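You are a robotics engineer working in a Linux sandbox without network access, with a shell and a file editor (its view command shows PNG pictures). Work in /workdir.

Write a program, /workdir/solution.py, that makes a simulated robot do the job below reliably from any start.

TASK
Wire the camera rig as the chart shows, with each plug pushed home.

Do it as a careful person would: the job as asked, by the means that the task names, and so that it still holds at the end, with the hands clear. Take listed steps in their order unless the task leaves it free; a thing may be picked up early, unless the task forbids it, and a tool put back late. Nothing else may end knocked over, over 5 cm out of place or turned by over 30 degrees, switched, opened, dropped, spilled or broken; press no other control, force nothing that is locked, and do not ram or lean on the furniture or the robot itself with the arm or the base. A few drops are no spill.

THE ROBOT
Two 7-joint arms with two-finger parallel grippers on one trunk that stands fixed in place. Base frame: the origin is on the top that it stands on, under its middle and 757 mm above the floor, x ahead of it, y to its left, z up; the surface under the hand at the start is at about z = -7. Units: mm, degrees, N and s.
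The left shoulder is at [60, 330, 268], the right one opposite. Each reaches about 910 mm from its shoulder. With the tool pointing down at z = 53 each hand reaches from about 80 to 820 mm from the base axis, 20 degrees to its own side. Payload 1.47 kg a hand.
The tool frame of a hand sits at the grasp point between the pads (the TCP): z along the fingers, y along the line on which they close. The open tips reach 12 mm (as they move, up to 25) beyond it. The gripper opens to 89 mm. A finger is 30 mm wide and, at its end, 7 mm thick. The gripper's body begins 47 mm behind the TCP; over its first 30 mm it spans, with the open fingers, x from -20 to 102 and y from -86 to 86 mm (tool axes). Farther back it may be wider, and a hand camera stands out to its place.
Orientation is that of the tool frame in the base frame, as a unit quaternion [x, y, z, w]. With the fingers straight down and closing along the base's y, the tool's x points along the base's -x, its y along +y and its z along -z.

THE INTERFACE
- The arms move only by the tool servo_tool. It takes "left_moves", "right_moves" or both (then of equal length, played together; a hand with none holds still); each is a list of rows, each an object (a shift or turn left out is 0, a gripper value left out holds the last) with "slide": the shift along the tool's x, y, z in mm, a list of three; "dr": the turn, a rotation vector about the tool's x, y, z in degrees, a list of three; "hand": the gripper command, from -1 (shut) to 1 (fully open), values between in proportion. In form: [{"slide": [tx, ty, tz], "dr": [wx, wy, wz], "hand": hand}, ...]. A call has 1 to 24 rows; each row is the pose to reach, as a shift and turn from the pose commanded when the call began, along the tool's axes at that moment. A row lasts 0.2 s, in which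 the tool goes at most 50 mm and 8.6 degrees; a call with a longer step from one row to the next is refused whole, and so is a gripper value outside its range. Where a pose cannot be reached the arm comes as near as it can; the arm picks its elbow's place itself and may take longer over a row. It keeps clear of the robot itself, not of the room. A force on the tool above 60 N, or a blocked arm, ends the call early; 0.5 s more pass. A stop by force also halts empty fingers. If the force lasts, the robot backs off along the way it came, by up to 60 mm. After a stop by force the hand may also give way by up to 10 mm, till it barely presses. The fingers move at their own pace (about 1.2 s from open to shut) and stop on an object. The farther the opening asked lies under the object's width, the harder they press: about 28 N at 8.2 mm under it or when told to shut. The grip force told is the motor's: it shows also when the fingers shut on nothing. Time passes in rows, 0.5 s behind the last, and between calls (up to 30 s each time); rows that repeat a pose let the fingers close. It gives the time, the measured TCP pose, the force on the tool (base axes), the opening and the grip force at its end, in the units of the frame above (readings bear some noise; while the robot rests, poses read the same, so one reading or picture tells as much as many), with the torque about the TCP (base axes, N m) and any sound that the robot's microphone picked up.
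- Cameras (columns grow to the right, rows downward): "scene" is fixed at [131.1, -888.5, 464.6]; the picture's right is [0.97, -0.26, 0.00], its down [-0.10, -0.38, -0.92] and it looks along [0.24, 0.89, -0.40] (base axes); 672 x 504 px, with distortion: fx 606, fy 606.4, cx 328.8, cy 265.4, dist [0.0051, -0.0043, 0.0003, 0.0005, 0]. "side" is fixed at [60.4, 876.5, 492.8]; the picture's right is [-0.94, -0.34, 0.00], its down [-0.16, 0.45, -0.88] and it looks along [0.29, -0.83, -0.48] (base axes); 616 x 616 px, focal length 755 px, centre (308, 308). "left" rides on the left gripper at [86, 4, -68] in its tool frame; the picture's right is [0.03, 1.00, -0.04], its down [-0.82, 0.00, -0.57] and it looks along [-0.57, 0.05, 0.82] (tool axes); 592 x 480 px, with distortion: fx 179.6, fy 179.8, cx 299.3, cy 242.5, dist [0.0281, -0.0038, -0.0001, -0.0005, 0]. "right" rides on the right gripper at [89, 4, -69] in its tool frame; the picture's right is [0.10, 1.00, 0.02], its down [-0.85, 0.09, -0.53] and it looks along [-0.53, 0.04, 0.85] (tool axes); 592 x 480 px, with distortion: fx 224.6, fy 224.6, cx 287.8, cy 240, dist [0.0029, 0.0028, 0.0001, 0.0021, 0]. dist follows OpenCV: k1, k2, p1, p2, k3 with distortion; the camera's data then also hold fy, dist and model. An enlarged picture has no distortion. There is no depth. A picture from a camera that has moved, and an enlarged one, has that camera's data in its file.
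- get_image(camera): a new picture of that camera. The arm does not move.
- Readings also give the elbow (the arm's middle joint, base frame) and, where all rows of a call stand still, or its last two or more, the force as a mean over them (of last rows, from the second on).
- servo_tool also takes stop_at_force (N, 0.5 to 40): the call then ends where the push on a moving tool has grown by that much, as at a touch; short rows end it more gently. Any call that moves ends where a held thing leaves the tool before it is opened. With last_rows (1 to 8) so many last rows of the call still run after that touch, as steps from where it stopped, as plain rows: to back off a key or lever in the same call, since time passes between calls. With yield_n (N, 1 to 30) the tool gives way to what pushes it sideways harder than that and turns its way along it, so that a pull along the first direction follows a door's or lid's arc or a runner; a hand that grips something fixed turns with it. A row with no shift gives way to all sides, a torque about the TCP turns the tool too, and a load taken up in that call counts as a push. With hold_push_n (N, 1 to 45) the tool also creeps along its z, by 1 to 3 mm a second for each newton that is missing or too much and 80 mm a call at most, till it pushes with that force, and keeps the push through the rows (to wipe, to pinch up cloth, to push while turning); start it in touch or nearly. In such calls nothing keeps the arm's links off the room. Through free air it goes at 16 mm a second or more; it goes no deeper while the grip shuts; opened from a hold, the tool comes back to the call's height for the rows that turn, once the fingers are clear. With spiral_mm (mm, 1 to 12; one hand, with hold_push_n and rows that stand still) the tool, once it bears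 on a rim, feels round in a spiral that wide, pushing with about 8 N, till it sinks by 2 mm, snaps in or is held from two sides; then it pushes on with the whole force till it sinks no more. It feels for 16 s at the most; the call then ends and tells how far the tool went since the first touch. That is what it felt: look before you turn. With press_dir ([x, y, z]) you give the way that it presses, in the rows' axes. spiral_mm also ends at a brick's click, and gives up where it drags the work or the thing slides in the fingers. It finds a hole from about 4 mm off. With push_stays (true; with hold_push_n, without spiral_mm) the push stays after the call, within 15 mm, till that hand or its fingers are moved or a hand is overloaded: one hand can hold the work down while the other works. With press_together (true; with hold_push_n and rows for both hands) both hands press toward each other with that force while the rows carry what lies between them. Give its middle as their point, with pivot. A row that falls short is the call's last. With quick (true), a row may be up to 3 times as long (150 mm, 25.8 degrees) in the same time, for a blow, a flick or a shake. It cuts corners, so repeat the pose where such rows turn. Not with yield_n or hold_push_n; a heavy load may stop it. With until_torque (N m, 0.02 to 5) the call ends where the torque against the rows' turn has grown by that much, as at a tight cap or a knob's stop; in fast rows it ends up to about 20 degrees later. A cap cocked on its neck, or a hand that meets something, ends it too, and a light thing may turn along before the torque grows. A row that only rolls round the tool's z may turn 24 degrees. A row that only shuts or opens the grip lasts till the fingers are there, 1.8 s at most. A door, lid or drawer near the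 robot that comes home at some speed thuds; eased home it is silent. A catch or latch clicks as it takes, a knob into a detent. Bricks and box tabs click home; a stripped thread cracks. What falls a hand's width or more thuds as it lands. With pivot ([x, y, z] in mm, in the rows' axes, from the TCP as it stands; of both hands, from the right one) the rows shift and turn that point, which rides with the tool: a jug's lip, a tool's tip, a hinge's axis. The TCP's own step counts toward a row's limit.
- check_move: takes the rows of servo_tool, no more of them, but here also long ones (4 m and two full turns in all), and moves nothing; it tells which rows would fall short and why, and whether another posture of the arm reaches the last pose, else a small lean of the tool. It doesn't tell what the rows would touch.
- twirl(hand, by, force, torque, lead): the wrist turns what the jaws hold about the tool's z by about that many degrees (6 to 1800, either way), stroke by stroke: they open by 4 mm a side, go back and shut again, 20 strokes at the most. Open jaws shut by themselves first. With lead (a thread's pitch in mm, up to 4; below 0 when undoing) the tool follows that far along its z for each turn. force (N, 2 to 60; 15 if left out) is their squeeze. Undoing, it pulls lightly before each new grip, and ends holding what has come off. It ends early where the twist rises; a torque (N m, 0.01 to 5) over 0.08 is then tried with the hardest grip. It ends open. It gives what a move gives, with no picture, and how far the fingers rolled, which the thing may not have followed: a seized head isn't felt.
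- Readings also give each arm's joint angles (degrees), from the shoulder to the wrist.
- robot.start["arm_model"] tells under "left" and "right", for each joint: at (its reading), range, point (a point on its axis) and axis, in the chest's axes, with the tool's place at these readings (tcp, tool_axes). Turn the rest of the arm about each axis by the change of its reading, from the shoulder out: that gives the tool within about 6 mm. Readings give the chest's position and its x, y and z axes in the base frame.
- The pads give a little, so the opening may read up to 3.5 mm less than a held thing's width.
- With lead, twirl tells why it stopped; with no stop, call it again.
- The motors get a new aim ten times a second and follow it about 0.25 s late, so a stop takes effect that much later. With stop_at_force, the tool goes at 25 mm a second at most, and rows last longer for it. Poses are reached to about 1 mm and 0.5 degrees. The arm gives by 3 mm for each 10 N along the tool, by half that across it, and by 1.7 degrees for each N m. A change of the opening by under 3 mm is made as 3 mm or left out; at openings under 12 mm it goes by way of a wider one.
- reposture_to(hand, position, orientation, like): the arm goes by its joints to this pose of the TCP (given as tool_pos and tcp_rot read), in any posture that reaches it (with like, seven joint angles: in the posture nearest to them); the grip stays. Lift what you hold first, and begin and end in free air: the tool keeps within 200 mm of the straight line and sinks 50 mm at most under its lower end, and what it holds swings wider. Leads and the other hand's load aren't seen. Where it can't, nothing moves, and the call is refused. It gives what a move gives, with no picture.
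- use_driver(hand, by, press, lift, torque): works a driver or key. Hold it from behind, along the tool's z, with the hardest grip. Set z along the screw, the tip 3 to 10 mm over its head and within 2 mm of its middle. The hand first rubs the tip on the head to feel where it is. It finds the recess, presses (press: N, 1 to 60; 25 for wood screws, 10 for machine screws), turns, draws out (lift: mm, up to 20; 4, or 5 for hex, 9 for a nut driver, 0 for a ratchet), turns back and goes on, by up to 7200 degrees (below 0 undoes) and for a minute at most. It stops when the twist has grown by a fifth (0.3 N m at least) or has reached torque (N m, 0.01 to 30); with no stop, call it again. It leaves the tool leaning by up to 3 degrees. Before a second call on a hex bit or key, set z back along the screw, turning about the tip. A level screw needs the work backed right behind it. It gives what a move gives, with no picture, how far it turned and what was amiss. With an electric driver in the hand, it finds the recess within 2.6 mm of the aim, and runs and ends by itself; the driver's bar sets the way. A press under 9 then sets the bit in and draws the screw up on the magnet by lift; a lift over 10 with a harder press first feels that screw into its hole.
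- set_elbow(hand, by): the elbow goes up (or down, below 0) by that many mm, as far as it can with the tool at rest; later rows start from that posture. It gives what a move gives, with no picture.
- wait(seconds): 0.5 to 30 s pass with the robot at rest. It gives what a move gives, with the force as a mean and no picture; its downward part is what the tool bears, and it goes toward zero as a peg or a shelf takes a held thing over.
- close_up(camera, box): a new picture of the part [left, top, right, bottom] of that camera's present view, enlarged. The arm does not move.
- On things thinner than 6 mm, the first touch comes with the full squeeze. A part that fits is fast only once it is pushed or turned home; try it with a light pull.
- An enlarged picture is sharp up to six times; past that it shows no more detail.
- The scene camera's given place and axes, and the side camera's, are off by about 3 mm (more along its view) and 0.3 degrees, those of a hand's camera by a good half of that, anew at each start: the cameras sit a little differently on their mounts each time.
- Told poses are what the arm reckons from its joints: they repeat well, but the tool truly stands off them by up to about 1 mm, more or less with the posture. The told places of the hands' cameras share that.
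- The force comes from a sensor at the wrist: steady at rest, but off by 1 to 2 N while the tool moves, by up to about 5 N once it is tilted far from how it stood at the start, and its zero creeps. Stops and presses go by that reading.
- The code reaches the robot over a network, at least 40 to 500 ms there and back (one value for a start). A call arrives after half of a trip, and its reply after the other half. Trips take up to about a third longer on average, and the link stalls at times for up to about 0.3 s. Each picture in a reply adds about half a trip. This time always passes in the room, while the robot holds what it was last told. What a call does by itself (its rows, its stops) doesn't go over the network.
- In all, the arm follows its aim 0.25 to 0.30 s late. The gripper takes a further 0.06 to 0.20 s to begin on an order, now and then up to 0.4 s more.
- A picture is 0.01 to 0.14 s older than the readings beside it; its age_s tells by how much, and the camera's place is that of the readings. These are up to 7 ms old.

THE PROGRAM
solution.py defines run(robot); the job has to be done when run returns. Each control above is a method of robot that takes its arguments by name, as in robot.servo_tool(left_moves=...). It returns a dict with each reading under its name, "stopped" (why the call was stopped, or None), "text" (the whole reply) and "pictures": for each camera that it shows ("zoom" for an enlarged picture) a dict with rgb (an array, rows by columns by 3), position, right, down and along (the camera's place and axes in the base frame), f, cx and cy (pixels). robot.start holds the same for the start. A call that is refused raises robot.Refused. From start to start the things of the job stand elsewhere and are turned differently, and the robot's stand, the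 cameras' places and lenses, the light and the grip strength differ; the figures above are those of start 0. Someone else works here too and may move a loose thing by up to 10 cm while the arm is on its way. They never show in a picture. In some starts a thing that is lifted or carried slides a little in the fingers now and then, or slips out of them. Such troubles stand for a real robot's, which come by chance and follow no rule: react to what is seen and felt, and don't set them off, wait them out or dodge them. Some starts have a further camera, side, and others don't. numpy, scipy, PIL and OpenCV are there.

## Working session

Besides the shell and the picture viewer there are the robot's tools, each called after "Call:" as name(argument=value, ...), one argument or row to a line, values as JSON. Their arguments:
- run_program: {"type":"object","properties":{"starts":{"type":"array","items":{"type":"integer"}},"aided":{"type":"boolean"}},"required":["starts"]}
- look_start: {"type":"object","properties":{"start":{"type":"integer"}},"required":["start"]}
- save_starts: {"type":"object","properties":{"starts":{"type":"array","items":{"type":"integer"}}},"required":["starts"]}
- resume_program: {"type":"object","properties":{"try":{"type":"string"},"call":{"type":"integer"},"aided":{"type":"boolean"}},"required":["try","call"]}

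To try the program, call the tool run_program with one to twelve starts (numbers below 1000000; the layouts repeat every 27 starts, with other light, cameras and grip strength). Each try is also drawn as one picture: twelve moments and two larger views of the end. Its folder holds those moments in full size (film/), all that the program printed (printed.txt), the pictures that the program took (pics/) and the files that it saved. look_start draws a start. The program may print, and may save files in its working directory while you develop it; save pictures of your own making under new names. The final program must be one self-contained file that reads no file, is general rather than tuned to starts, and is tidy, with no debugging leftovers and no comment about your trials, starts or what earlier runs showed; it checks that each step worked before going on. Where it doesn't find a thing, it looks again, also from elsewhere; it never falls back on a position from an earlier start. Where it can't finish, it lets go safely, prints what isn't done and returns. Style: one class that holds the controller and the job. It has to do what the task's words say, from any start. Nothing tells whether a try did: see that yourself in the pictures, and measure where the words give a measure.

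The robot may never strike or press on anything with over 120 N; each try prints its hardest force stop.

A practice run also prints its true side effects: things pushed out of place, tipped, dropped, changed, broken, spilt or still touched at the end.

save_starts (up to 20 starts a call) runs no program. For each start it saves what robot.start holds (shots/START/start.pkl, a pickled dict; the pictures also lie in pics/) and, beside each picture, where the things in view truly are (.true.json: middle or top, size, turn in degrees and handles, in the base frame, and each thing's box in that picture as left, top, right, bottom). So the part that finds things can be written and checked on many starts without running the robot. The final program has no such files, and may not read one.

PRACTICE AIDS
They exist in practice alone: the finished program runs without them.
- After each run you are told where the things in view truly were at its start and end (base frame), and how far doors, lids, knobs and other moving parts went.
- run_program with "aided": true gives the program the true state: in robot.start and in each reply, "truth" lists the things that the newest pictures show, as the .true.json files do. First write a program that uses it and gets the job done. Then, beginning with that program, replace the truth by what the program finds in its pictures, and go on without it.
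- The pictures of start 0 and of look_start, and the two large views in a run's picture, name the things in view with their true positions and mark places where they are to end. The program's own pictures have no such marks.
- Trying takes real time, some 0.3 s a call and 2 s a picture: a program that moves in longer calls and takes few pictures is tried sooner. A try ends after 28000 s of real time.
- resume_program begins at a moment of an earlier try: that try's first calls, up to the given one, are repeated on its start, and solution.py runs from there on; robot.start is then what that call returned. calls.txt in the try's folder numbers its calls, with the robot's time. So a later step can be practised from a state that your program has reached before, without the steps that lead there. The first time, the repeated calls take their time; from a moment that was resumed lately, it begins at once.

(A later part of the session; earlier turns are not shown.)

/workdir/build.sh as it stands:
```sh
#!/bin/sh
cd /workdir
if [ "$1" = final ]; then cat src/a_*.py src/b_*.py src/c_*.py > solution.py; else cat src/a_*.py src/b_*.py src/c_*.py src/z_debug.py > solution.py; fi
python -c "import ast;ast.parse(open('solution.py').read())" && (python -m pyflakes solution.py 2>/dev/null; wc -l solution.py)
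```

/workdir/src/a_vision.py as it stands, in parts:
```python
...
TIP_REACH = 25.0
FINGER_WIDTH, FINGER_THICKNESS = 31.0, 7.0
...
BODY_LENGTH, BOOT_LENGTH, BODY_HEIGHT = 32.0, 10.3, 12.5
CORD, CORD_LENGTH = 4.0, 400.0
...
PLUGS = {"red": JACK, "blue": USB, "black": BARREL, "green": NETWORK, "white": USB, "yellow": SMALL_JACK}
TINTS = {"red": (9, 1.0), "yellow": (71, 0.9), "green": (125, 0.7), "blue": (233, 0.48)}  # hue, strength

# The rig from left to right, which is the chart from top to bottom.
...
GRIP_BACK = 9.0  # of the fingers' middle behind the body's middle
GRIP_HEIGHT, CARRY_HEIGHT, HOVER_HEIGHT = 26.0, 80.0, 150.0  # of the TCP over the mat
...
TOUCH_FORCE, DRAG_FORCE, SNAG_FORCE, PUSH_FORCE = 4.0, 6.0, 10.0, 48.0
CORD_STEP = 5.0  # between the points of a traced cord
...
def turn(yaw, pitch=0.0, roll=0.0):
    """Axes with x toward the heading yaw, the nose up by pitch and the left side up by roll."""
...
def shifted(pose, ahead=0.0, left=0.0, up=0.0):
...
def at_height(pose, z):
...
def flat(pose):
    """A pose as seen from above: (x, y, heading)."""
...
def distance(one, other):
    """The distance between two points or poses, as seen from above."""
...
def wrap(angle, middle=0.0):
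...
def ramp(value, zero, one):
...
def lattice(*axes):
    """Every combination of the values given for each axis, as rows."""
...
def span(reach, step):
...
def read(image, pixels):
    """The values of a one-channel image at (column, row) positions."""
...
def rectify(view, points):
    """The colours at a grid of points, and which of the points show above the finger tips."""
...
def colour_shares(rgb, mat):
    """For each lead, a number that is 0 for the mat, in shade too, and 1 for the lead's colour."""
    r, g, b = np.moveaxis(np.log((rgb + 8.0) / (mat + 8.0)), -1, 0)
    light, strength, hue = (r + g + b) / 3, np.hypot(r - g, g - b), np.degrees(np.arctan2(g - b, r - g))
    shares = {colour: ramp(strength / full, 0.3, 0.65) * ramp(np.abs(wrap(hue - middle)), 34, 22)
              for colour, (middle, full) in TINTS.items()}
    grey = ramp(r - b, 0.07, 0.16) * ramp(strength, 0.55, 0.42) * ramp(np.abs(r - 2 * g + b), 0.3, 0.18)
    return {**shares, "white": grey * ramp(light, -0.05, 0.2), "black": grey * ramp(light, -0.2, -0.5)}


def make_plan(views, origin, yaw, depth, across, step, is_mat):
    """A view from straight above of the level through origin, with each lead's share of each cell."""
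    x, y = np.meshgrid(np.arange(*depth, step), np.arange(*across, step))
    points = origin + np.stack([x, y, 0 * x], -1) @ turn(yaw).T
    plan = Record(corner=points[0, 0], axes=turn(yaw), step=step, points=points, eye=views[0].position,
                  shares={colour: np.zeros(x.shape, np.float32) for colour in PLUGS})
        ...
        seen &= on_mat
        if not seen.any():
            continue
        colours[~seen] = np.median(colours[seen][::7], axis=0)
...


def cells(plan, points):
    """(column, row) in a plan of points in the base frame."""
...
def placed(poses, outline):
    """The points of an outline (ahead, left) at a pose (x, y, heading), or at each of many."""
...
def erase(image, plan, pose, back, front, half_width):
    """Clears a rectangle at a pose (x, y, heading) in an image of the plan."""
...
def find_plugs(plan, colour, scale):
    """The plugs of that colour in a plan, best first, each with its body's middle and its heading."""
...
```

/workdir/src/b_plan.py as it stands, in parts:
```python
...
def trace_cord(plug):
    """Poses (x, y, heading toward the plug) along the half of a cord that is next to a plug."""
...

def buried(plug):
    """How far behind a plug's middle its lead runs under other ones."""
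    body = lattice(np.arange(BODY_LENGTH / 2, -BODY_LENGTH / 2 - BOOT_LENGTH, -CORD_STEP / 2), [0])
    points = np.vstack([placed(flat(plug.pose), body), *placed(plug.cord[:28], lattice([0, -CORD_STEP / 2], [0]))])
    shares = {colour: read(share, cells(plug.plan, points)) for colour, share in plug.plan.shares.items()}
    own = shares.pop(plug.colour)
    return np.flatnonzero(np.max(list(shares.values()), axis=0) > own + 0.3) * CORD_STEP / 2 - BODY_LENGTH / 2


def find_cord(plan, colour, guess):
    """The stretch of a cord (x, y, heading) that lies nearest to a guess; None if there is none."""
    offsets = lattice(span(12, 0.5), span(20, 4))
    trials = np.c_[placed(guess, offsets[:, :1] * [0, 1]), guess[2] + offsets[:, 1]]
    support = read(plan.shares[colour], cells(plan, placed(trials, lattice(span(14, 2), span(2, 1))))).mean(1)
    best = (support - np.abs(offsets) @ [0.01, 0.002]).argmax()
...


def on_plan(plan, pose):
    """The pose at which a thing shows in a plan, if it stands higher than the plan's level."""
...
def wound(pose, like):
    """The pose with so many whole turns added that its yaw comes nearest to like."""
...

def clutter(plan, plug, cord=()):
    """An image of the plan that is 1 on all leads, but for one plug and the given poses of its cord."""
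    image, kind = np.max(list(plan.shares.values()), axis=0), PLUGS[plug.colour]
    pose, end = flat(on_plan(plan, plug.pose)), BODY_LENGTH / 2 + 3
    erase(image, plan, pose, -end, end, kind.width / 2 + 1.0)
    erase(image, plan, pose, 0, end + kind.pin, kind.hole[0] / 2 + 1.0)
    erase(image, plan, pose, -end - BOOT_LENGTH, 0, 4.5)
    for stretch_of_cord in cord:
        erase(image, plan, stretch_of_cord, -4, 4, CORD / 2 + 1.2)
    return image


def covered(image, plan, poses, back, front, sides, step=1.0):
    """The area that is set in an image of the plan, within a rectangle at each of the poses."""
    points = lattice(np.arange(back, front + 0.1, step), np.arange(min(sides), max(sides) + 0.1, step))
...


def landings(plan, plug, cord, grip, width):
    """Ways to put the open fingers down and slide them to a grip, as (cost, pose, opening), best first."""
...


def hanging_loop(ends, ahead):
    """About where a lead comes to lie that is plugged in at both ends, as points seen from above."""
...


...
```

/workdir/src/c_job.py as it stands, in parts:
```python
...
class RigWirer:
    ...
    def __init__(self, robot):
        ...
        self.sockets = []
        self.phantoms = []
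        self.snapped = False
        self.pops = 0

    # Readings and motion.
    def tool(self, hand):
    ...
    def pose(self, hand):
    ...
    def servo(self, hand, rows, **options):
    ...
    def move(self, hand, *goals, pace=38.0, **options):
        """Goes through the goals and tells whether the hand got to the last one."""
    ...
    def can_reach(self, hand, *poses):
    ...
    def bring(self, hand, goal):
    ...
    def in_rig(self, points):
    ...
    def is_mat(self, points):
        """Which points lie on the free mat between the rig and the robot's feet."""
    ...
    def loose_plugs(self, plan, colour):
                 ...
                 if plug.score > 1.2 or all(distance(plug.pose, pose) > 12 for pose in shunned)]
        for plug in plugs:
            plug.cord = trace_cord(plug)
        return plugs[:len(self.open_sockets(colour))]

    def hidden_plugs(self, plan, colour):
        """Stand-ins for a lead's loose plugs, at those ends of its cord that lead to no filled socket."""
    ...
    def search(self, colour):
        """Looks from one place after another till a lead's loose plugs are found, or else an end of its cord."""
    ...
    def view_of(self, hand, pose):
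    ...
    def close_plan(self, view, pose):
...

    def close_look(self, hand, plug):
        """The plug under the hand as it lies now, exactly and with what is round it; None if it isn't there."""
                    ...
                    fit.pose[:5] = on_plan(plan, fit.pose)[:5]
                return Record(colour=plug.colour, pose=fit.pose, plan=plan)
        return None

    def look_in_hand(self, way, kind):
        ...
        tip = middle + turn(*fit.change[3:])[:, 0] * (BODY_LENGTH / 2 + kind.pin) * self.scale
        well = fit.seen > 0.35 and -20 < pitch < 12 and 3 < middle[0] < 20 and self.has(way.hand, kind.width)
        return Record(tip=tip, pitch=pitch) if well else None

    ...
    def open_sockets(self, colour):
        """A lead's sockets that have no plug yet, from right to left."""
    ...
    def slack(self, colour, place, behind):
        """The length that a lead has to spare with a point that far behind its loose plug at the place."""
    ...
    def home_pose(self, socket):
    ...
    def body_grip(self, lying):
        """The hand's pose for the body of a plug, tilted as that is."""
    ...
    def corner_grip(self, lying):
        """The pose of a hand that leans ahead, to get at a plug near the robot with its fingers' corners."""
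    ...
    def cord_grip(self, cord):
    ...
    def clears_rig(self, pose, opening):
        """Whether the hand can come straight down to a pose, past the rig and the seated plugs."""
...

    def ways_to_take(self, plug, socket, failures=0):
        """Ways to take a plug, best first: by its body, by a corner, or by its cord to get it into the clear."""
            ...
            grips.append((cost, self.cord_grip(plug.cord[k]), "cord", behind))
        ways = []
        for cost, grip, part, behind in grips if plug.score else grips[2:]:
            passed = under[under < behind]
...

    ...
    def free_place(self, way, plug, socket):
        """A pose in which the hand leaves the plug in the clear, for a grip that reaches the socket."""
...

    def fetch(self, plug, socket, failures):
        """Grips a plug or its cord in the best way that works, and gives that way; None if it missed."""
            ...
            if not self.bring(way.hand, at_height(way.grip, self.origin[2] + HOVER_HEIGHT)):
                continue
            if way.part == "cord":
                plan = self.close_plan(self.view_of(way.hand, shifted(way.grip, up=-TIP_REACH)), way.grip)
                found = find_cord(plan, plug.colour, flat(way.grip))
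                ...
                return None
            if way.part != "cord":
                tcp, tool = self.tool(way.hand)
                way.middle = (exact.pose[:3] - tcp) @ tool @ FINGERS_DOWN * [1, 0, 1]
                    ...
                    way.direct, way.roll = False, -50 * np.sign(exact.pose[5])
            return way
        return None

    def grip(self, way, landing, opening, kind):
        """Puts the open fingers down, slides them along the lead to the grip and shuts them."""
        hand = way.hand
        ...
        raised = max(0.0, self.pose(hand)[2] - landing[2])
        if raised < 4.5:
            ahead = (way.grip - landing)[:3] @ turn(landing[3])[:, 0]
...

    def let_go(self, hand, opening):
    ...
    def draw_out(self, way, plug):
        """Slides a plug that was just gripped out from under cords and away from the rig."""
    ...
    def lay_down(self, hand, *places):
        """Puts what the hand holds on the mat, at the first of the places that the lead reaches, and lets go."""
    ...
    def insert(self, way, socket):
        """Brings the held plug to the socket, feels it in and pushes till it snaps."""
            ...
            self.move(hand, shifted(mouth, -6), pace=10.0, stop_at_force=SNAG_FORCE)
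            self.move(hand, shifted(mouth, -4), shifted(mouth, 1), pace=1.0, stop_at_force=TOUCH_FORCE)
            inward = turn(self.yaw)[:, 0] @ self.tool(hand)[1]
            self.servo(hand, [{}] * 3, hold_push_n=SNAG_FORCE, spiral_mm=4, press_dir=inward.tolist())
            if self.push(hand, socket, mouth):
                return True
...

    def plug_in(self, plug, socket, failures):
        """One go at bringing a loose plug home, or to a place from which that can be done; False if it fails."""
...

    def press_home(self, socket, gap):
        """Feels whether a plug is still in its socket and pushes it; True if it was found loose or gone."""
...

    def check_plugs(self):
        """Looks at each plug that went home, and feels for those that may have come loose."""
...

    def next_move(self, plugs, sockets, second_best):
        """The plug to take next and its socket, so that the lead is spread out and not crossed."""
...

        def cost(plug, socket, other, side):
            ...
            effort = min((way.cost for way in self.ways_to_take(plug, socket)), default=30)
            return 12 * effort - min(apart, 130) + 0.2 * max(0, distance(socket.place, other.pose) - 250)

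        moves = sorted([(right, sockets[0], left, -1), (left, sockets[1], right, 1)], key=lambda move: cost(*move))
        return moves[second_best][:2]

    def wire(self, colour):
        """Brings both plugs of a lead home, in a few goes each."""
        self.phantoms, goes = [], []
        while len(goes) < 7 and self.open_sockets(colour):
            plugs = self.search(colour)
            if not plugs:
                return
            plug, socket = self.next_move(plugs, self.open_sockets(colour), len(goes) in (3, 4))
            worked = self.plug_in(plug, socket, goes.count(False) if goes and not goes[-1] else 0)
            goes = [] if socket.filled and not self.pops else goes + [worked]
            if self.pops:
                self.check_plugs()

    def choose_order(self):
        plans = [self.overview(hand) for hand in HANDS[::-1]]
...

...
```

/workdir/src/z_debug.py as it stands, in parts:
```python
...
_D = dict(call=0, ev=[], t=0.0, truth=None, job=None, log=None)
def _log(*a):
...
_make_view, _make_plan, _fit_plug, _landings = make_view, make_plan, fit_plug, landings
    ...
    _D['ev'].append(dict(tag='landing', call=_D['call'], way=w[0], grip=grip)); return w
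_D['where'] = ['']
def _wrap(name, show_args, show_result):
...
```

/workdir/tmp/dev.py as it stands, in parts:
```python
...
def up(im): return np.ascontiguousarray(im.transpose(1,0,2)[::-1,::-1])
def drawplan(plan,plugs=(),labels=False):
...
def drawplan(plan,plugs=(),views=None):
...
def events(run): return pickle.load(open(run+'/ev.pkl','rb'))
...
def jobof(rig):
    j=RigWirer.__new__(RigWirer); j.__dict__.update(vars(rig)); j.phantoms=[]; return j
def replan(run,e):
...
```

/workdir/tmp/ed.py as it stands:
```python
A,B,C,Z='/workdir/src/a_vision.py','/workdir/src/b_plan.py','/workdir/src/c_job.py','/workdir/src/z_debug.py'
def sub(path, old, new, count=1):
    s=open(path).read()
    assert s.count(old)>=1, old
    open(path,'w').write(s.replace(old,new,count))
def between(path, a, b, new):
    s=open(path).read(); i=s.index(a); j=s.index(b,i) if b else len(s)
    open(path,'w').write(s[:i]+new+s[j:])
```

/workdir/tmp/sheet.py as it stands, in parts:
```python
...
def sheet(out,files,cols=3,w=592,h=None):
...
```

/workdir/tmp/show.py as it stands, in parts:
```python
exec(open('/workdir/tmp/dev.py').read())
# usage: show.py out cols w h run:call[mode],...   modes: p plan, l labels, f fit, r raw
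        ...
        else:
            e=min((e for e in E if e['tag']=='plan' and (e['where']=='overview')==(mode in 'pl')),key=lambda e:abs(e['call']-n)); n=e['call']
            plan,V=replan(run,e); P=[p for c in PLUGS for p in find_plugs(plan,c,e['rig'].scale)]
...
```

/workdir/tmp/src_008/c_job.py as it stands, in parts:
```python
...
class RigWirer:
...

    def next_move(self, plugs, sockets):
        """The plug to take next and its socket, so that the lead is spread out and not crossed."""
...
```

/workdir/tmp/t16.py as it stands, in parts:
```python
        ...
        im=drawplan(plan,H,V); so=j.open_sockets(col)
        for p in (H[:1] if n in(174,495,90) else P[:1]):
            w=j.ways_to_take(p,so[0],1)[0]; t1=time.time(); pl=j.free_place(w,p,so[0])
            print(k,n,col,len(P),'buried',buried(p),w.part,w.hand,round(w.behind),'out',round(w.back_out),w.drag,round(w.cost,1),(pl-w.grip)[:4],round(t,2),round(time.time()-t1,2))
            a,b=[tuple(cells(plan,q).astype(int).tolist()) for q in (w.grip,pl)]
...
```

```bash
cd /workdir && cat > tmp/t17.py <<'E'
exec(open('/workdir/tmp/dev.py').read())
# scores of true black / white plugs and of false ones, in the first overviews of each run
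for run in sys.argv[1:]:
    E=[e for e in events(run) if e['tag']=='plan' and e['where']=='overview']; out=''
    S={c:[] for c in PLUGS}; F=[]
    for e in E[:2]+E[5::7]:
        plan,V=replan(run,e); j=jobof(e['rig'])
        for s in j.sockets:
            if s.filled: erase(plan.shares[s.colour], plan, flat(on_plan(plan, j.home_pose(s))), -30, 20, 14)
        for c in PLUGS:
            T=[np.array(t['centre']) for t in e['truth'] or [] if t['name']==c+' plug']
            for p in find_plugs(plan,c,j.scale):
                if c=='yellow' or any(distance(t,p.pose)<14 for t in T): S[c].append(p.score)
                else: F.append(f"{c[:3]}{p.score:.2f}@{e['call']}({j.in_rig(p.pose[:3])[0]:.0f},{j.in_rig(p.pose[:3])[1]:.0f})")
    print(run[-10:],*[f'{c[:3]} {np.median(S[c]):.2f}' for c in PLUGS if S[c]],'false',*F[:5])
E
python tmp/t17.py runs/008*[013] runs/009*
python - <<'E'
exec(open('/workdir/tmp/ed.py').read())
sub(A,'''    return {**shares, "white": grey * ramp(light, -0.05, 0.2), "black": grey * ramp(light, -0.2, -0.5)}
''','''    dark = ramp(r - b, -0.02, 0.06) * ramp(strength, 0.5, 0.38) * ramp(light, -0.55, -0.8)
    return {**shares, "white": grey * ramp(light, -0.05, 0.2), "black": np.maximum(grey * ramp(light, -0.2, -0.5), dark)}


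def mat_extent(colours, seen, step):
    """Which cells of a view from above lie within the edges of the mat."""
    logs = np.log(cv2.blur(colours, (5, 5)) + 8.0)
    blueness = logs[..., 2] - logs[..., 0]
    like_mat = seen & (np.abs(blueness - np.median(blueness[seen][::7])) < 0.1)
    solid = cv2.findNonZero(cv2.morphologyEx(like_mat.astype(np.uint8), cv2.MORPH_OPEN, np.ones([int(8 / step)] * 2)))
    hull = cv2.fillConvexPoly(np.zeros(seen.shape, np.uint8), cv2.convexHull(solid), 1)
    return seen & (cv2.erode(hull | ~seen, np.ones((3, 3))) > 0)
''')
sub(A,'''            continue
        colours[~seen]''','''            continue
        seen = mat_extent(colours, seen, step)
        colours[~seen]''')
sub(A,'        if not seen.any():\n','        if seen.sum() * step ** 2 < 2500:\n')
E
python tmp/t17.py runs/008*[013] runs/009*; python tmp/show.py a 3 520 290 9.4:160l,428l,198l 9.8:200l,213l,300l
```

```text
008_start0 red 1.34 blu 1.20 bla 1.16 gre 1.32 whi 1.27 yel 1.19 false gre0.86@272(-102,-206)
008_start1 red 1.16 blu 1.28 bla 1.01 gre 1.25 whi 1.32 yel 1.30 false gre0.89@33(-175,-180)
008_start3 red 1.29 blu 1.28 bla 1.11 gre 1.26 whi 1.30 yel 1.31 false red0.80@29(-212,138) red0.88@259(-118,145)
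009_start2 red 1.33 blu 1.17 bla 1.23 gre 1.32 whi 1.16 yel 1.21 false gre0.80@112(-103,-204)
009_start4 red 1.34 blu 1.27 bla 1.24 gre 1.24 whi 1.18 yel 0.85 false bla1.06@35(-25,649) bla1.03@35(-11,650) bla0.99@35(-294,649) bla0.93@35(-271,642) whi0.77@35(-89,-124)
009_start5 red 1.31 blu 1.25 bla 1.11 gre 1.06 whi 1.30 yel 1.25 false gre0.84@246(-119,-195)
009_start6 red 1.33 blu 1.33 bla 1.28 gre 1.28 whi 1.22 yel 1.10 false red0.86@31(-239,263) red0.81@31(-306,266) bla1.02@35(-292,645) bla0.97@35(-28,643) whi0.94@35(-41,693)
009_start7 red 1.31 blu 1.29 bla 1.06 gre 1.22 whi 1.25 yel 1.21 false red0.88@95(-97,151)
009_start8 red 1.33 blu 1.20 bla 1.03 gre 1.02 whi 1.24 yel 1.27 false bla0.97@35(-336,649) bla0.92@35(-20,646) bla0.81@35(-250,651) bla0.80@35(-292,651) whi0.93@35(-319,692)
008_start0 red 1.34 blu 1.20 bla 1.13 gre 1.32 whi 1.27 yel 1.19 false gre0.86@272(-102,-206)
008_start1 red 1.16 blu 1.28 bla 1.19 gre 1.25 whi 1.32 yel 1.30 false gre0.89@33(-175,-180)
008_start3 red 1.29 blu 1.28 bla 1.26 gre 1.26 whi 1.30 yel 1.31 false red0.80@29(-212,138) red0.88@259(-118,145)
009_start2 red 1.33 blu 1.17 bla 1.28 gre 1.32 whi 1.16 yel 1.21 false bla0.85@31(-159,140) gre0.80@112(-103,-204)
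009_start4 red 1.34 blu 1.27 bla 1.28 gre 1.24 whi 1.18 yel 0.85 false whi0.77@35(-89,-124) whi0.77@117(-137,-125) whi0.76@515(-146,-120) whi0.76@602(-147,-120)
009_start5 red 1.31 blu 1.25 bla 1.12 gre 1.06 whi 1.30 yel 1.25 false gre0.84@246(-119,-195)
009_start6 red 1.33 blu 1.33 bla 1.25 gre 1.28 whi 1.22 yel 1.10 false red0.86@31(-239,263) red0.81@31(-306,266)
009_start7 red 1.31 blu 1.29 bla 1.11 gre 1.22 whi 1.25 yel 1.21 false red0.88@95(-97,151)
009_start8 red 1.33 blu 1.20 bla 1.21 gre 1.02 whi 1.24 yel 1.27 false
```

View /workdir/tmp/a.png

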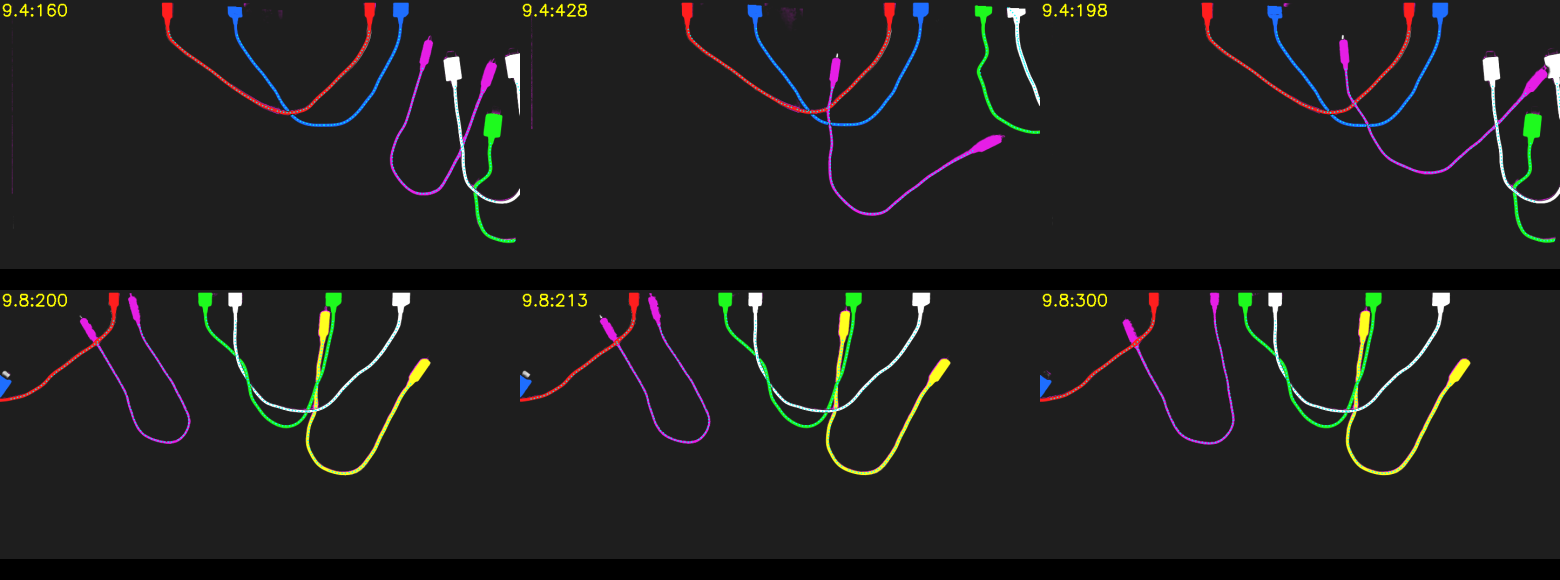

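```bash
cd /workdir && cat > tmp/t18.py <<'E'
exec(open('/workdir/tmp/dev.py').read())
for run in sys.argv[1:]:
    E=[e for e in events(run) if e['tag']=='plan' and e['where']=='overview']; out=''
    for e in E[:2]:
        plan,V=replan(run,e); j=jobof(e['rig']); H={c:[] for c in TINTS}
        for v in V:
            col,seen=rectify(v,plan.points); seen&=j.is_mat(plan.points); mat=np.median(col[seen],axis=0)
            r,g,b=np.moveaxis(np.log((cv2.GaussianBlur(col,(0,0),0.7)+8)/(mat+8)),-1,0); st=np.hypot(r-g,g-b); hue=np.degrees(np.arctan2(g-b,r-g))
            for c in TINTS:
                m=(cv2.erode((plan.shares[c]>0.3).astype(np.uint8),np.ones((5,5)))>0)&seen
                H[c]+=list(zip(wrap(hue[m],TINTS[c][0]),st[m]))
        out+=' | '+' '.join(f'{c[0]}{np.median(H[c],0)[0]:.0f}/{np.median(H[c],0)[1]:.2f}' for c in TINTS if len(H[c])>30)
        out+=' y:'+','.join(f'{p.score:.2f}' for p in find_plugs(plan,'yellow',j.scale))
    print(run[-10:],out)
E
python tmp/t18.py runs/008*[013] runs/009*; python tmp/show.py a 3 520 290 9.4:354p,354l 9.6:336p,340c,350f,396p
```

```text
008_start0  | r7/1.29 y76/1.45 g126/0.92 y:1.24,1.13 | r10/1.16 g128/0.97 b228/0.53 y:
008_start1  | r3/1.25 y73/1.45 g126/1.00 b223/0.55 y:1.34,1.30 | r4/1.36 g128/1.10 b226/0.57 y:
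008_start3  | r9/1.11 y75/1.34 g126/0.83 y:1.33,1.31 | r10/1.14 g128/0.89 b234/0.49 y:
009_start2  | y74/1.49 g125/0.88 y:1.33,1.33 | r9/1.21 y75/1.60 g128/0.93 b240/0.52 y:1.09
009_start4  | r14/1.21 y73/1.46 g127/0.73 y:1.33,1.33,0.77 | r15/1.19 g129/0.81 b251/0.49 y:
009_start5  | r6/1.35 y72/1.40 g124/0.92 y:1.34,1.26 | r4/1.24 g124/1.00 b231/0.53 y:
009_start6  | r7/1.19 y74/1.45 g124/0.93 y:1.14,1.10,0.88 | r7/1.22 b228/0.53 y:
009_start7  | r7/1.10 y69/1.02 g121/0.72 y:1.31,1.11 | r6/1.09 g123/0.79 b238/0.48 y:
009_start8  | r3/1.09 y72/1.15 g125/0.83 y:1.31,1.23 | r3/1.06 g131/0.93 b224/0.46 y:
```

View /workdir/tmp/a.png

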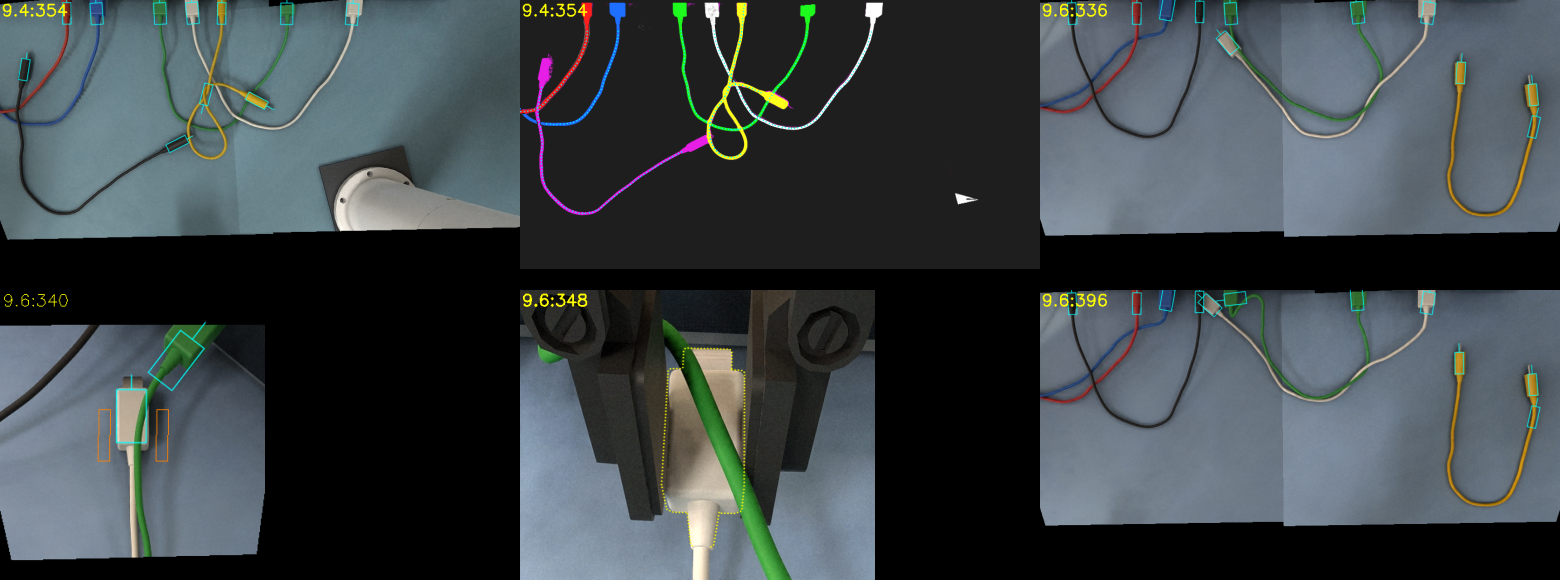

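```bash
cd /workdir && python - <<'E'
exec(open('/workdir/tmp/ed.py').read())
sub(A,'''TINTS = {"red": (9, 1.0), "yellow": (71, 0.9), "green": (125, 0.7), "blue": (233, 0.48)}  # hue, strength
''','''# Against the mat: the hue, how far that may be off, and the strength.
TINTS = {"red": (8, 22, 1.0), "yellow": (72, 20, 1.1), "green": (126, 22, 0.72), "blue": (238, 34, 0.48)}
''')
sub(A,'''ramp(np.abs(wrap(hue - middle)), 34, 22)
              for colour, (middle, full) in''','''ramp(np.abs(wrap(hue - middle)), off + 12, off)
              for colour, (middle, off, full) in''')
between(B,'def clutter(','def covered(','''def clutter(plan, plug, cord=()):
    """An image of the plan that is 1 on all leads, but for one plug and the given poses of its cord."""
    own, kind = plan.shares[plug.colour].copy(), PLUGS[plug.colour]
    pose, end = flat(on_plan(plan, plug.pose)), BODY_LENGTH / 2 + 3
    erase(own, plan, pose, -end, end, kind.width / 2 + 1.5)
    erase(own, plan, pose, -end - BOOT_LENGTH, 0, 5.0)
    for stretch_of_cord in cord:
        erase(own, plan, stretch_of_cord, -4, 4, CORD / 2 + 1.2)
    others = np.max([share for colour, share in plan.shares.items() if colour != plug.colour], axis=0)
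    erase(others, plan, pose, end - 5, end + kind.pin, kind.hole[0] / 2 + 1.0)
    return np.maximum(own, cv2.morphologyEx(others, cv2.MORPH_OPEN, np.ones([int(2.5 / plan.step)] * 2)))


''')
between(B,'def landings(','def hanging_loop(','''def landings(plan, plug, cord, grip, width, slide):
    """Ways to put the open fingers down at a grip, or to slide them there, as (pose, opening), best first."""
    leads, strangers = clutter(plan, plug), clutter(plan, plug, cord)
    ways, reach = [], FINGER_WIDTH / 2 + 2
    for ahead, *gaps in lattice(np.arange(-55, 21, 5) if slide else [0], [2.0, 4.5], [2.0, 4.5]):
        pose, inner = shifted(grip, ahead), width / 2 + np.array(gaps)
        fingers = (inner[:, None] + [-1, FINGER_THICKNESS + 1]) * [[1], [-1]]
        cost = sum(covered(leads, plan, flat(pose), -reach, reach, sides) for sides in fingers)
        cost += covered(strangers, plan, flat(pose), -reach, reach, inner * [1, -1])
        cost += max(0.6 * ahead, -0.3 * ahead) + 5 * (ahead != 0) + 2 * (9 - sum(gaps))
        ways.append((cost, shifted(pose, left=(gaps[0] - gaps[1]) / 2), inner.sum()))
    return [way[1:] for way in sorted(ways, key=lambda way: way[0])]


''')
sub(B,'''def find_cord(''','''def is_overlaid(plug):
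    """Whether another lead lies over a plug where the fingers would take it."""
    return np.count_nonzero(np.abs(buried(plug) - GRIP_BACK) < FINGER_WIDTH / 2 + 2) > 0


def find_cord(''')
between(B,'def buried(','def is_overlaid','''def buried(plug):
    """How far behind a plug's middle its lead runs under other ones."""
    plan, pose = plug.plan, on_plan(plug.plan, plug.pose)
    others = np.max([share for colour, share in plan.shares.items() if colour != plug.colour], axis=0)
    hidden = cv2.blur(others - plan.shares[plug.colour], [int(2.5 / plan.step)] * 2)
    body = np.arange(2 - BODY_LENGTH / 2, BODY_LENGTH / 2 + BOOT_LENGTH, 2.0)
    half_widths = np.where(body < BODY_LENGTH / 2 - 1, PLUGS[plug.colour].width / 2 - 2.5, 0)
    points = [placed(flat(pose), lattice([-back], np.linspace(-half, half, 5))) for back, half in zip(body, half_widths)]
    points += list(placed(plug.cord[:28], lattice(span(2, 1), [0])))
    behind = np.r_[body, BODY_LENGTH / 2 + BOOT_LENGTH + CORD_STEP * np.arange(len(points) - len(body))]
    return behind[read(hidden, cells(plan, np.array(points))).max(1) > 0.3]


''')
sub(C,'''        self.phantoms = []
''','''        self.phantoms = []
        self.misses = []
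        self.goes = 0
''')
sub(C,'''        for plug in plugs:
            plug.cord = trace_cord(plug)
        return plugs[:len(self.open_sockets(colour))]
''','''        for plug in plugs:
            plug.cord = trace_cord(plug)
            plug.score -= 0.2 * ramp(len(plug.cord), 12, 4)
        return sorted(plugs, key=lambda plug: -plug.score)[:len(self.open_sockets(colour))]
''')
sub(C,'''                return Record(colour=plug.colour, pose=fit.pose, plan=plan)
''','''                exact = Record(colour=plug.colour, pose=fit.pose, plan=plan)
                exact.cord = trace_cord(exact)
                return exact
''')
between(C,'    def ways_to_take(','        ways = []\n','''    def ways_to_take(self, plug, socket):
        """Ways to take a plug, best first: by its body, by a corner, or by its cord to get it into the clear."""
        strangers, under = clutter(plug.plan, plug, plug.cord), buried(plug)
        hemmed_in = len(under) or covered(strangers, plug.plan, flat(plug.pose), -30, 20, (-20, 20)) > 30
        misses = sum(part != "cord" and distance(place, plug.pose) < 45 for part, place in self.misses)
        trouble = 11 * is_overlaid(plug) + misses * (12 if hemmed_in else 6)
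        grips = [(trouble, self.body_grip(plug.pose), "body", 0), (trouble + 4, self.corner_grip(plug.pose), "corner", 0)]
        for k in range(4, min(len(plug.cord), 36), 2):
            point, behind = plug.cord[k], BODY_LENGTH / 2 + BOOT_LENGTH + k * CORD_STEP
            cost = 7 + 0.7 * self.goes + behind / 60 + covered(strangers, plug.plan, point, -18, 18, (-17, 17)) / 40
            cost += 5 * ramp(self.slack(plug.colour, point, behind), 70, 10)
            cost += 4 * sum(part == "cord" and distance(place, point) < 15 for part, place in self.misses)
            cost -= 2.5 * (misses > 0 and behind > max(under, default=np.inf) + 20)
            grips.append((cost, self.cord_grip(point), "cord", behind))
''')
between(C,'    def fetch(','            if way.part != "cord":\n                tcp','''    def fetch(self, plug, socket):
        """Grips a plug or its cord in the best way that works, and gives that way; None if it missed."""
        kind = PLUGS[plug.colour]
        for way in self.ways_to_take(plug, socket)[:8]:
            if not self.bring(way.hand, at_height(way.grip, self.origin[2] + HOVER_HEIGHT)):
                continue
            if way.part == "cord":
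                plan = self.close_plan(self.view_of(way.hand, shifted(way.grip, up=-TIP_REACH)), way.grip)
                found = find_cord(plan, plug.colour, flat(way.grip))
                if found is None:
                    continue
                exact, grip, width, slide = plug, self.cord_grip(found), CORD + 4, True
                cord = [flat(shifted(grip, ahead)) for ahead in span(20, 5)]
            else:
                exact = self.close_look(way.hand, plug)
                if exact is None:
                    break
                plan, cord, slide = exact.plan, exact.cord, is_overlaid(exact)
                if slide and not self.goes:
                    self.misses.append((way.part, exact.pose))
                    return None
                grip = self.body_grip(exact.pose) if way.part == "body" else self.corner_grip(exact.pose)
                roll = np.radians(exact.pose[5]) * (not kind.round)
                width = (kind.width * abs(np.cos(roll)) + BODY_HEIGHT * abs(np.sin(roll))) * self.scale
            way.grip = wound(grip, way.grip[3])
            options = landings(plan, exact, cord, way.grip, width, slide)
            landing, opening = next((option for option in options if self.clears_rig(*option)), (None, None))
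            if landing is None or not self.can_reach(way.hand, shifted(landing, up=60), landing, way.grip):
                continue
            if not self.grip(way, landing, opening, kind):
                self.misses.append((way.part, way.grip))
                return None
''')
sub(C,'''            return way
        return None
''','''            return way
        self.phantoms.append(plug)
        self.misses.append(("body", plug.pose))
        return None
''')
sub(C,'if raised < 4.5:','if raised < (3.0 if way.part == "cord" else 5.0):')
sub(C,'-20 < pitch < 12 and','-20 < pitch < 8 and')
sub(C,'''            self.move(hand, shifted(mouth, -4), shifted(mouth, 1), pace=1.0, stop_at_force=TOUCH_FORCE)
            inward = turn(self.yaw)[:, 0] @ self.tool(hand)[1]
            self.servo(hand, [{}] * 3, hold_push_n=SNAG_FORCE, spiral_mm=4, press_dir=inward.tolist())
''','''            if not self.move(hand, shifted(mouth, -4), shifted(mouth, 5), pace=1.0, stop_at_force=TOUCH_FORCE):
                inward = turn(self.yaw)[:, 0] @ self.tool(hand)[1]
                self.servo(hand, [{}] * 3, hold_push_n=DRAG_FORCE, spiral_mm=4, press_dir=inward.tolist())
''')
between(C,'    def plug_in(','    def press_home(','''    def plug_in(self, plug, socket):
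        """One go at bringing a loose plug home, or else to a place from which that can be done."""
        self.snapped = False
        way = self.fetch(plug, socket)
        if way is None:
            return
        if way.drag:
            self.move(way.hand, shifted(self.free_place(way, plug, socket), up=9), pace=10.0, stop_at_force=DRAG_FORCE)
            self.let_go(way.hand, 20)
            return
        self.draw_out(way, plug)
        start = self.pose(way.hand)
        if way.direct and self.insert(way, socket):
            socket.filled = True
            self.let_go(way.hand, PLUGS[plug.colour].width + 10)
            return
        self.lay_down(way.hand, self.free_place(way, plug, socket), start)
        if way.direct:
            self.misses.append((way.part, self.pose(way.hand)))

''')
between(C,'    def wire(','    def choose_order(','''    def wire(self, colour):
        """Brings both plugs of a lead home, in a few goes each."""
        self.phantoms, self.misses, self.goes = [], [], 0
        while self.goes < 7 and self.open_sockets(colour):
            plugs = self.search(colour)
            if not plugs:
                return
            plug, socket = self.next_move(plugs, self.open_sockets(colour))
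            self.plug_in(plug, socket)
            self.goes = 0 if socket.filled and not self.pops else self.goes + 1
            if self.pops:
                self.check_plugs()

''')
sub(C,'def next_move(self, plugs, sockets, second_best):','def next_move(self, plugs, sockets):')
sub(C,'''            return 12 * effort - min(apart, 130) + 0.2 * max(0, distance(socket.place, other.pose) - 250)
''','''            doubt = 150 * ramp(plug.score, 1.05, 0.8)
            return 12 * effort + doubt - min(apart, 130) + 0.2 * max(0, distance(socket.place, other.pose) - 250)
''')
sub(C,'moves[second_best][:2]','moves[self.goes in (3, 4)][:2]')
between(Z,'def landings(',"_D['where'] = ['']",'''def landings(plan, plug, cord, grip, width, slide):
    w = _landings(plan, plug, cord, grip, width, slide)
    _log('  landing', round(float(covered(clutter(plan, plug, cord), plan, flat(grip), -17, 17, (-w[0][1] / 2 - 8, w[0][1] / 2 + 8)))), (w[0][0] - grip)[:3] @ turn(grip[3]), round(w[0][1] - width, 1))
    _D['ev'].append(dict(tag='landing', call=_D['call'], way=(0, *w[0]), grip=grip)); return w
''')
sub('/workdir/tmp/t16.py','j.ways_to_take(p,so[0],1)','j.ways_to_take(p,so[0])')
sub('/workdir/tmp/t16.py',"'buried',buried(p)","is_overlaid(p),buried(p).round().astype(int)")
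sub('/workdir/tmp/t16.py',"else P[:1]","else P")
sub('/workdir/tmp/dev.py','j.phantoms=[];','j.phantoms=[]; j.misses=[]; j.goes=0;')
E
./build.sh; python tmp/t16.py | cut -c1-120
cat > tmp/t19.py <<'E'
exec(open('/workdir/tmp/dev.py').read())
ims=[];n=0
for run in sys.argv[1:]:
    E=events(run)
    for k,e in enumerate(E):
        if e['tag']=='plan' and e['where']=='close_look' and E[k+1]['tag']=='fit' and E[k+1]['fit'].seen>0.3:
            plan,V=replan(run,e); p=Record(colour=E[k+1]['colour'],pose=E[k+1]['fit'].pose,plan=plan); p.cord=trace_cord(p); n+=1
            if is_overlaid(p):
                im=up(drawplan(plan,[],V))[70:250,100:220].copy(); cv2.putText(im,f"{run[7]}.{run[14:]}:{e['call']}",(2,12),0,0.45,(0,255,255),1); ims.append(im)
print(n,len(ims)); sheet('/workdir/tmp/a.png',ims,12,120,180)
E
python tmp/t19.py runs/008* runs/009*
```

```text
1500 solution.py
8.2 138 white 2 False [] cord right 46 out 0 False 10.7 [-56.86 -43.66   1.   -23.95] 0.17 0.07
8.2 138 white 2 True [-14 -12 -10  -8  -6  -4  -2   0   2   4   6   8  10  12  14 161] body right 0 out 39 False 11.5 [ 
8.2 174 white 1 True [-10  -8  -6  -4  -2   0   2   6   8  10  12  71] cord right 96 out 112 True 11.6 [-82.43 -87.21   
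8.2 203 white 2 False [101 106] body right 0 out 0 False 0.5 [ -55.47 -219.76    0.     -1.01] 0.17 0.07
8.2 203 white 2 True [-14 -12 -10  -8  -6  -4  -2   0   2   4   6   8  10  12  14 126 131] cord right 56 out 55 False 10
8.2 312 blue 2 False [61 66] body left 0 out 0 False 0.4 [ -38.12 -174.16    0.    -15.51] 0.18 0.07
8.2 312 blue 2 False [] body left 0 out 0 False 0.4 [  50.13 -320.18    0.    -58.93] 0.18 0.07
8.2 392 blue 1 False [61 66] cord right 96 out 107 True 11.8 [-87.08  82.56   1.     0.  ] 0.17 0.01
8.2 475 yellow 1 False [31 36 41] body right 0 out 0 False 0.4 [-12.28 -42.96   0.   -17.76] 0.18 0.07
8.2 495 white 2 False [-14] cord right 66 out 27 True 11.1 [-162.04  -31.13    1.      0.  ] 0.16 0.01
8.2 90 black 2 True [-14 -12 -10  -8  -6  -4  -2   0   2   4   6   8  10  12  14  56  61 101 111 116 121 161] cord left 
8.0 293 red 2 False [] body left 0 out 0 False 0.3 [   8.05 -100.76    0.      3.51] 0.09 0.07
8.0 293 red 2 True [22] cord right 56 out 83 False 11.0 [ 83.49 -14.55   1.   -25.24] 0.09 0.07
8.0 336 red 1 False [] body left 0 out 0 False 0.4 [ -1.83 121.14  -0.     9.51] 0.18 0.09
8.0 228 white 1 False [] cord right 46 out 0 False 10.7 [-56.66 -28.94   1.   -37.33] 0.16 0.07
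8.1 336 blue 2 False [66 71 76] body left 0 out 0 False 0.4 [ 28.52 -53.58   0.   -46.39] 0.18 0.07
8.1 336 blue 2 False [] body left 0 out 0 False 0.3 [ 103.07 -152.68    0.    -71.22] 0.18 0.07
140 13
```

View /workdir/tmp/a.png

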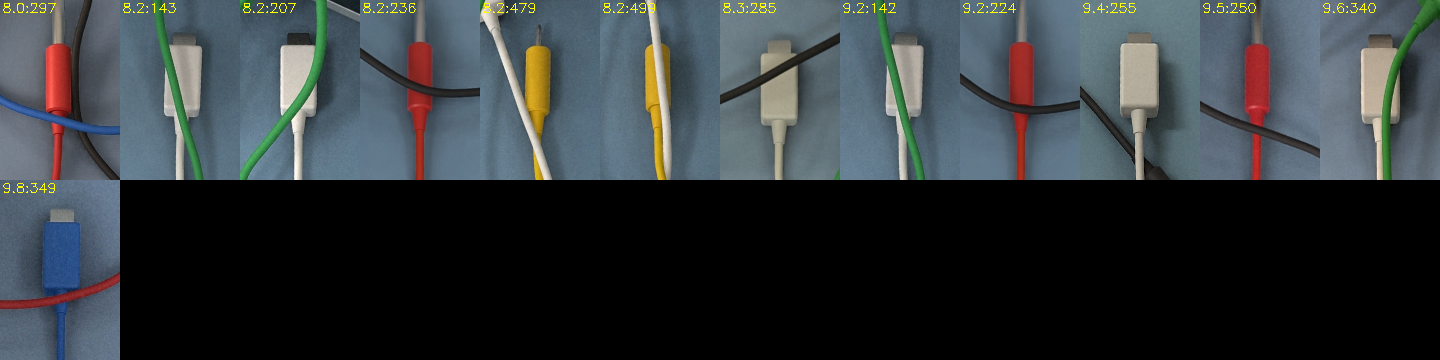

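```bash
cd /workdir && sed -i 's/cost = 7 + 0.7 \* self.goes/cost = 4.5 + 0.8 * self.goes/' src/c_job.py && ./build.sh
```

```text
1500 solution.py
```

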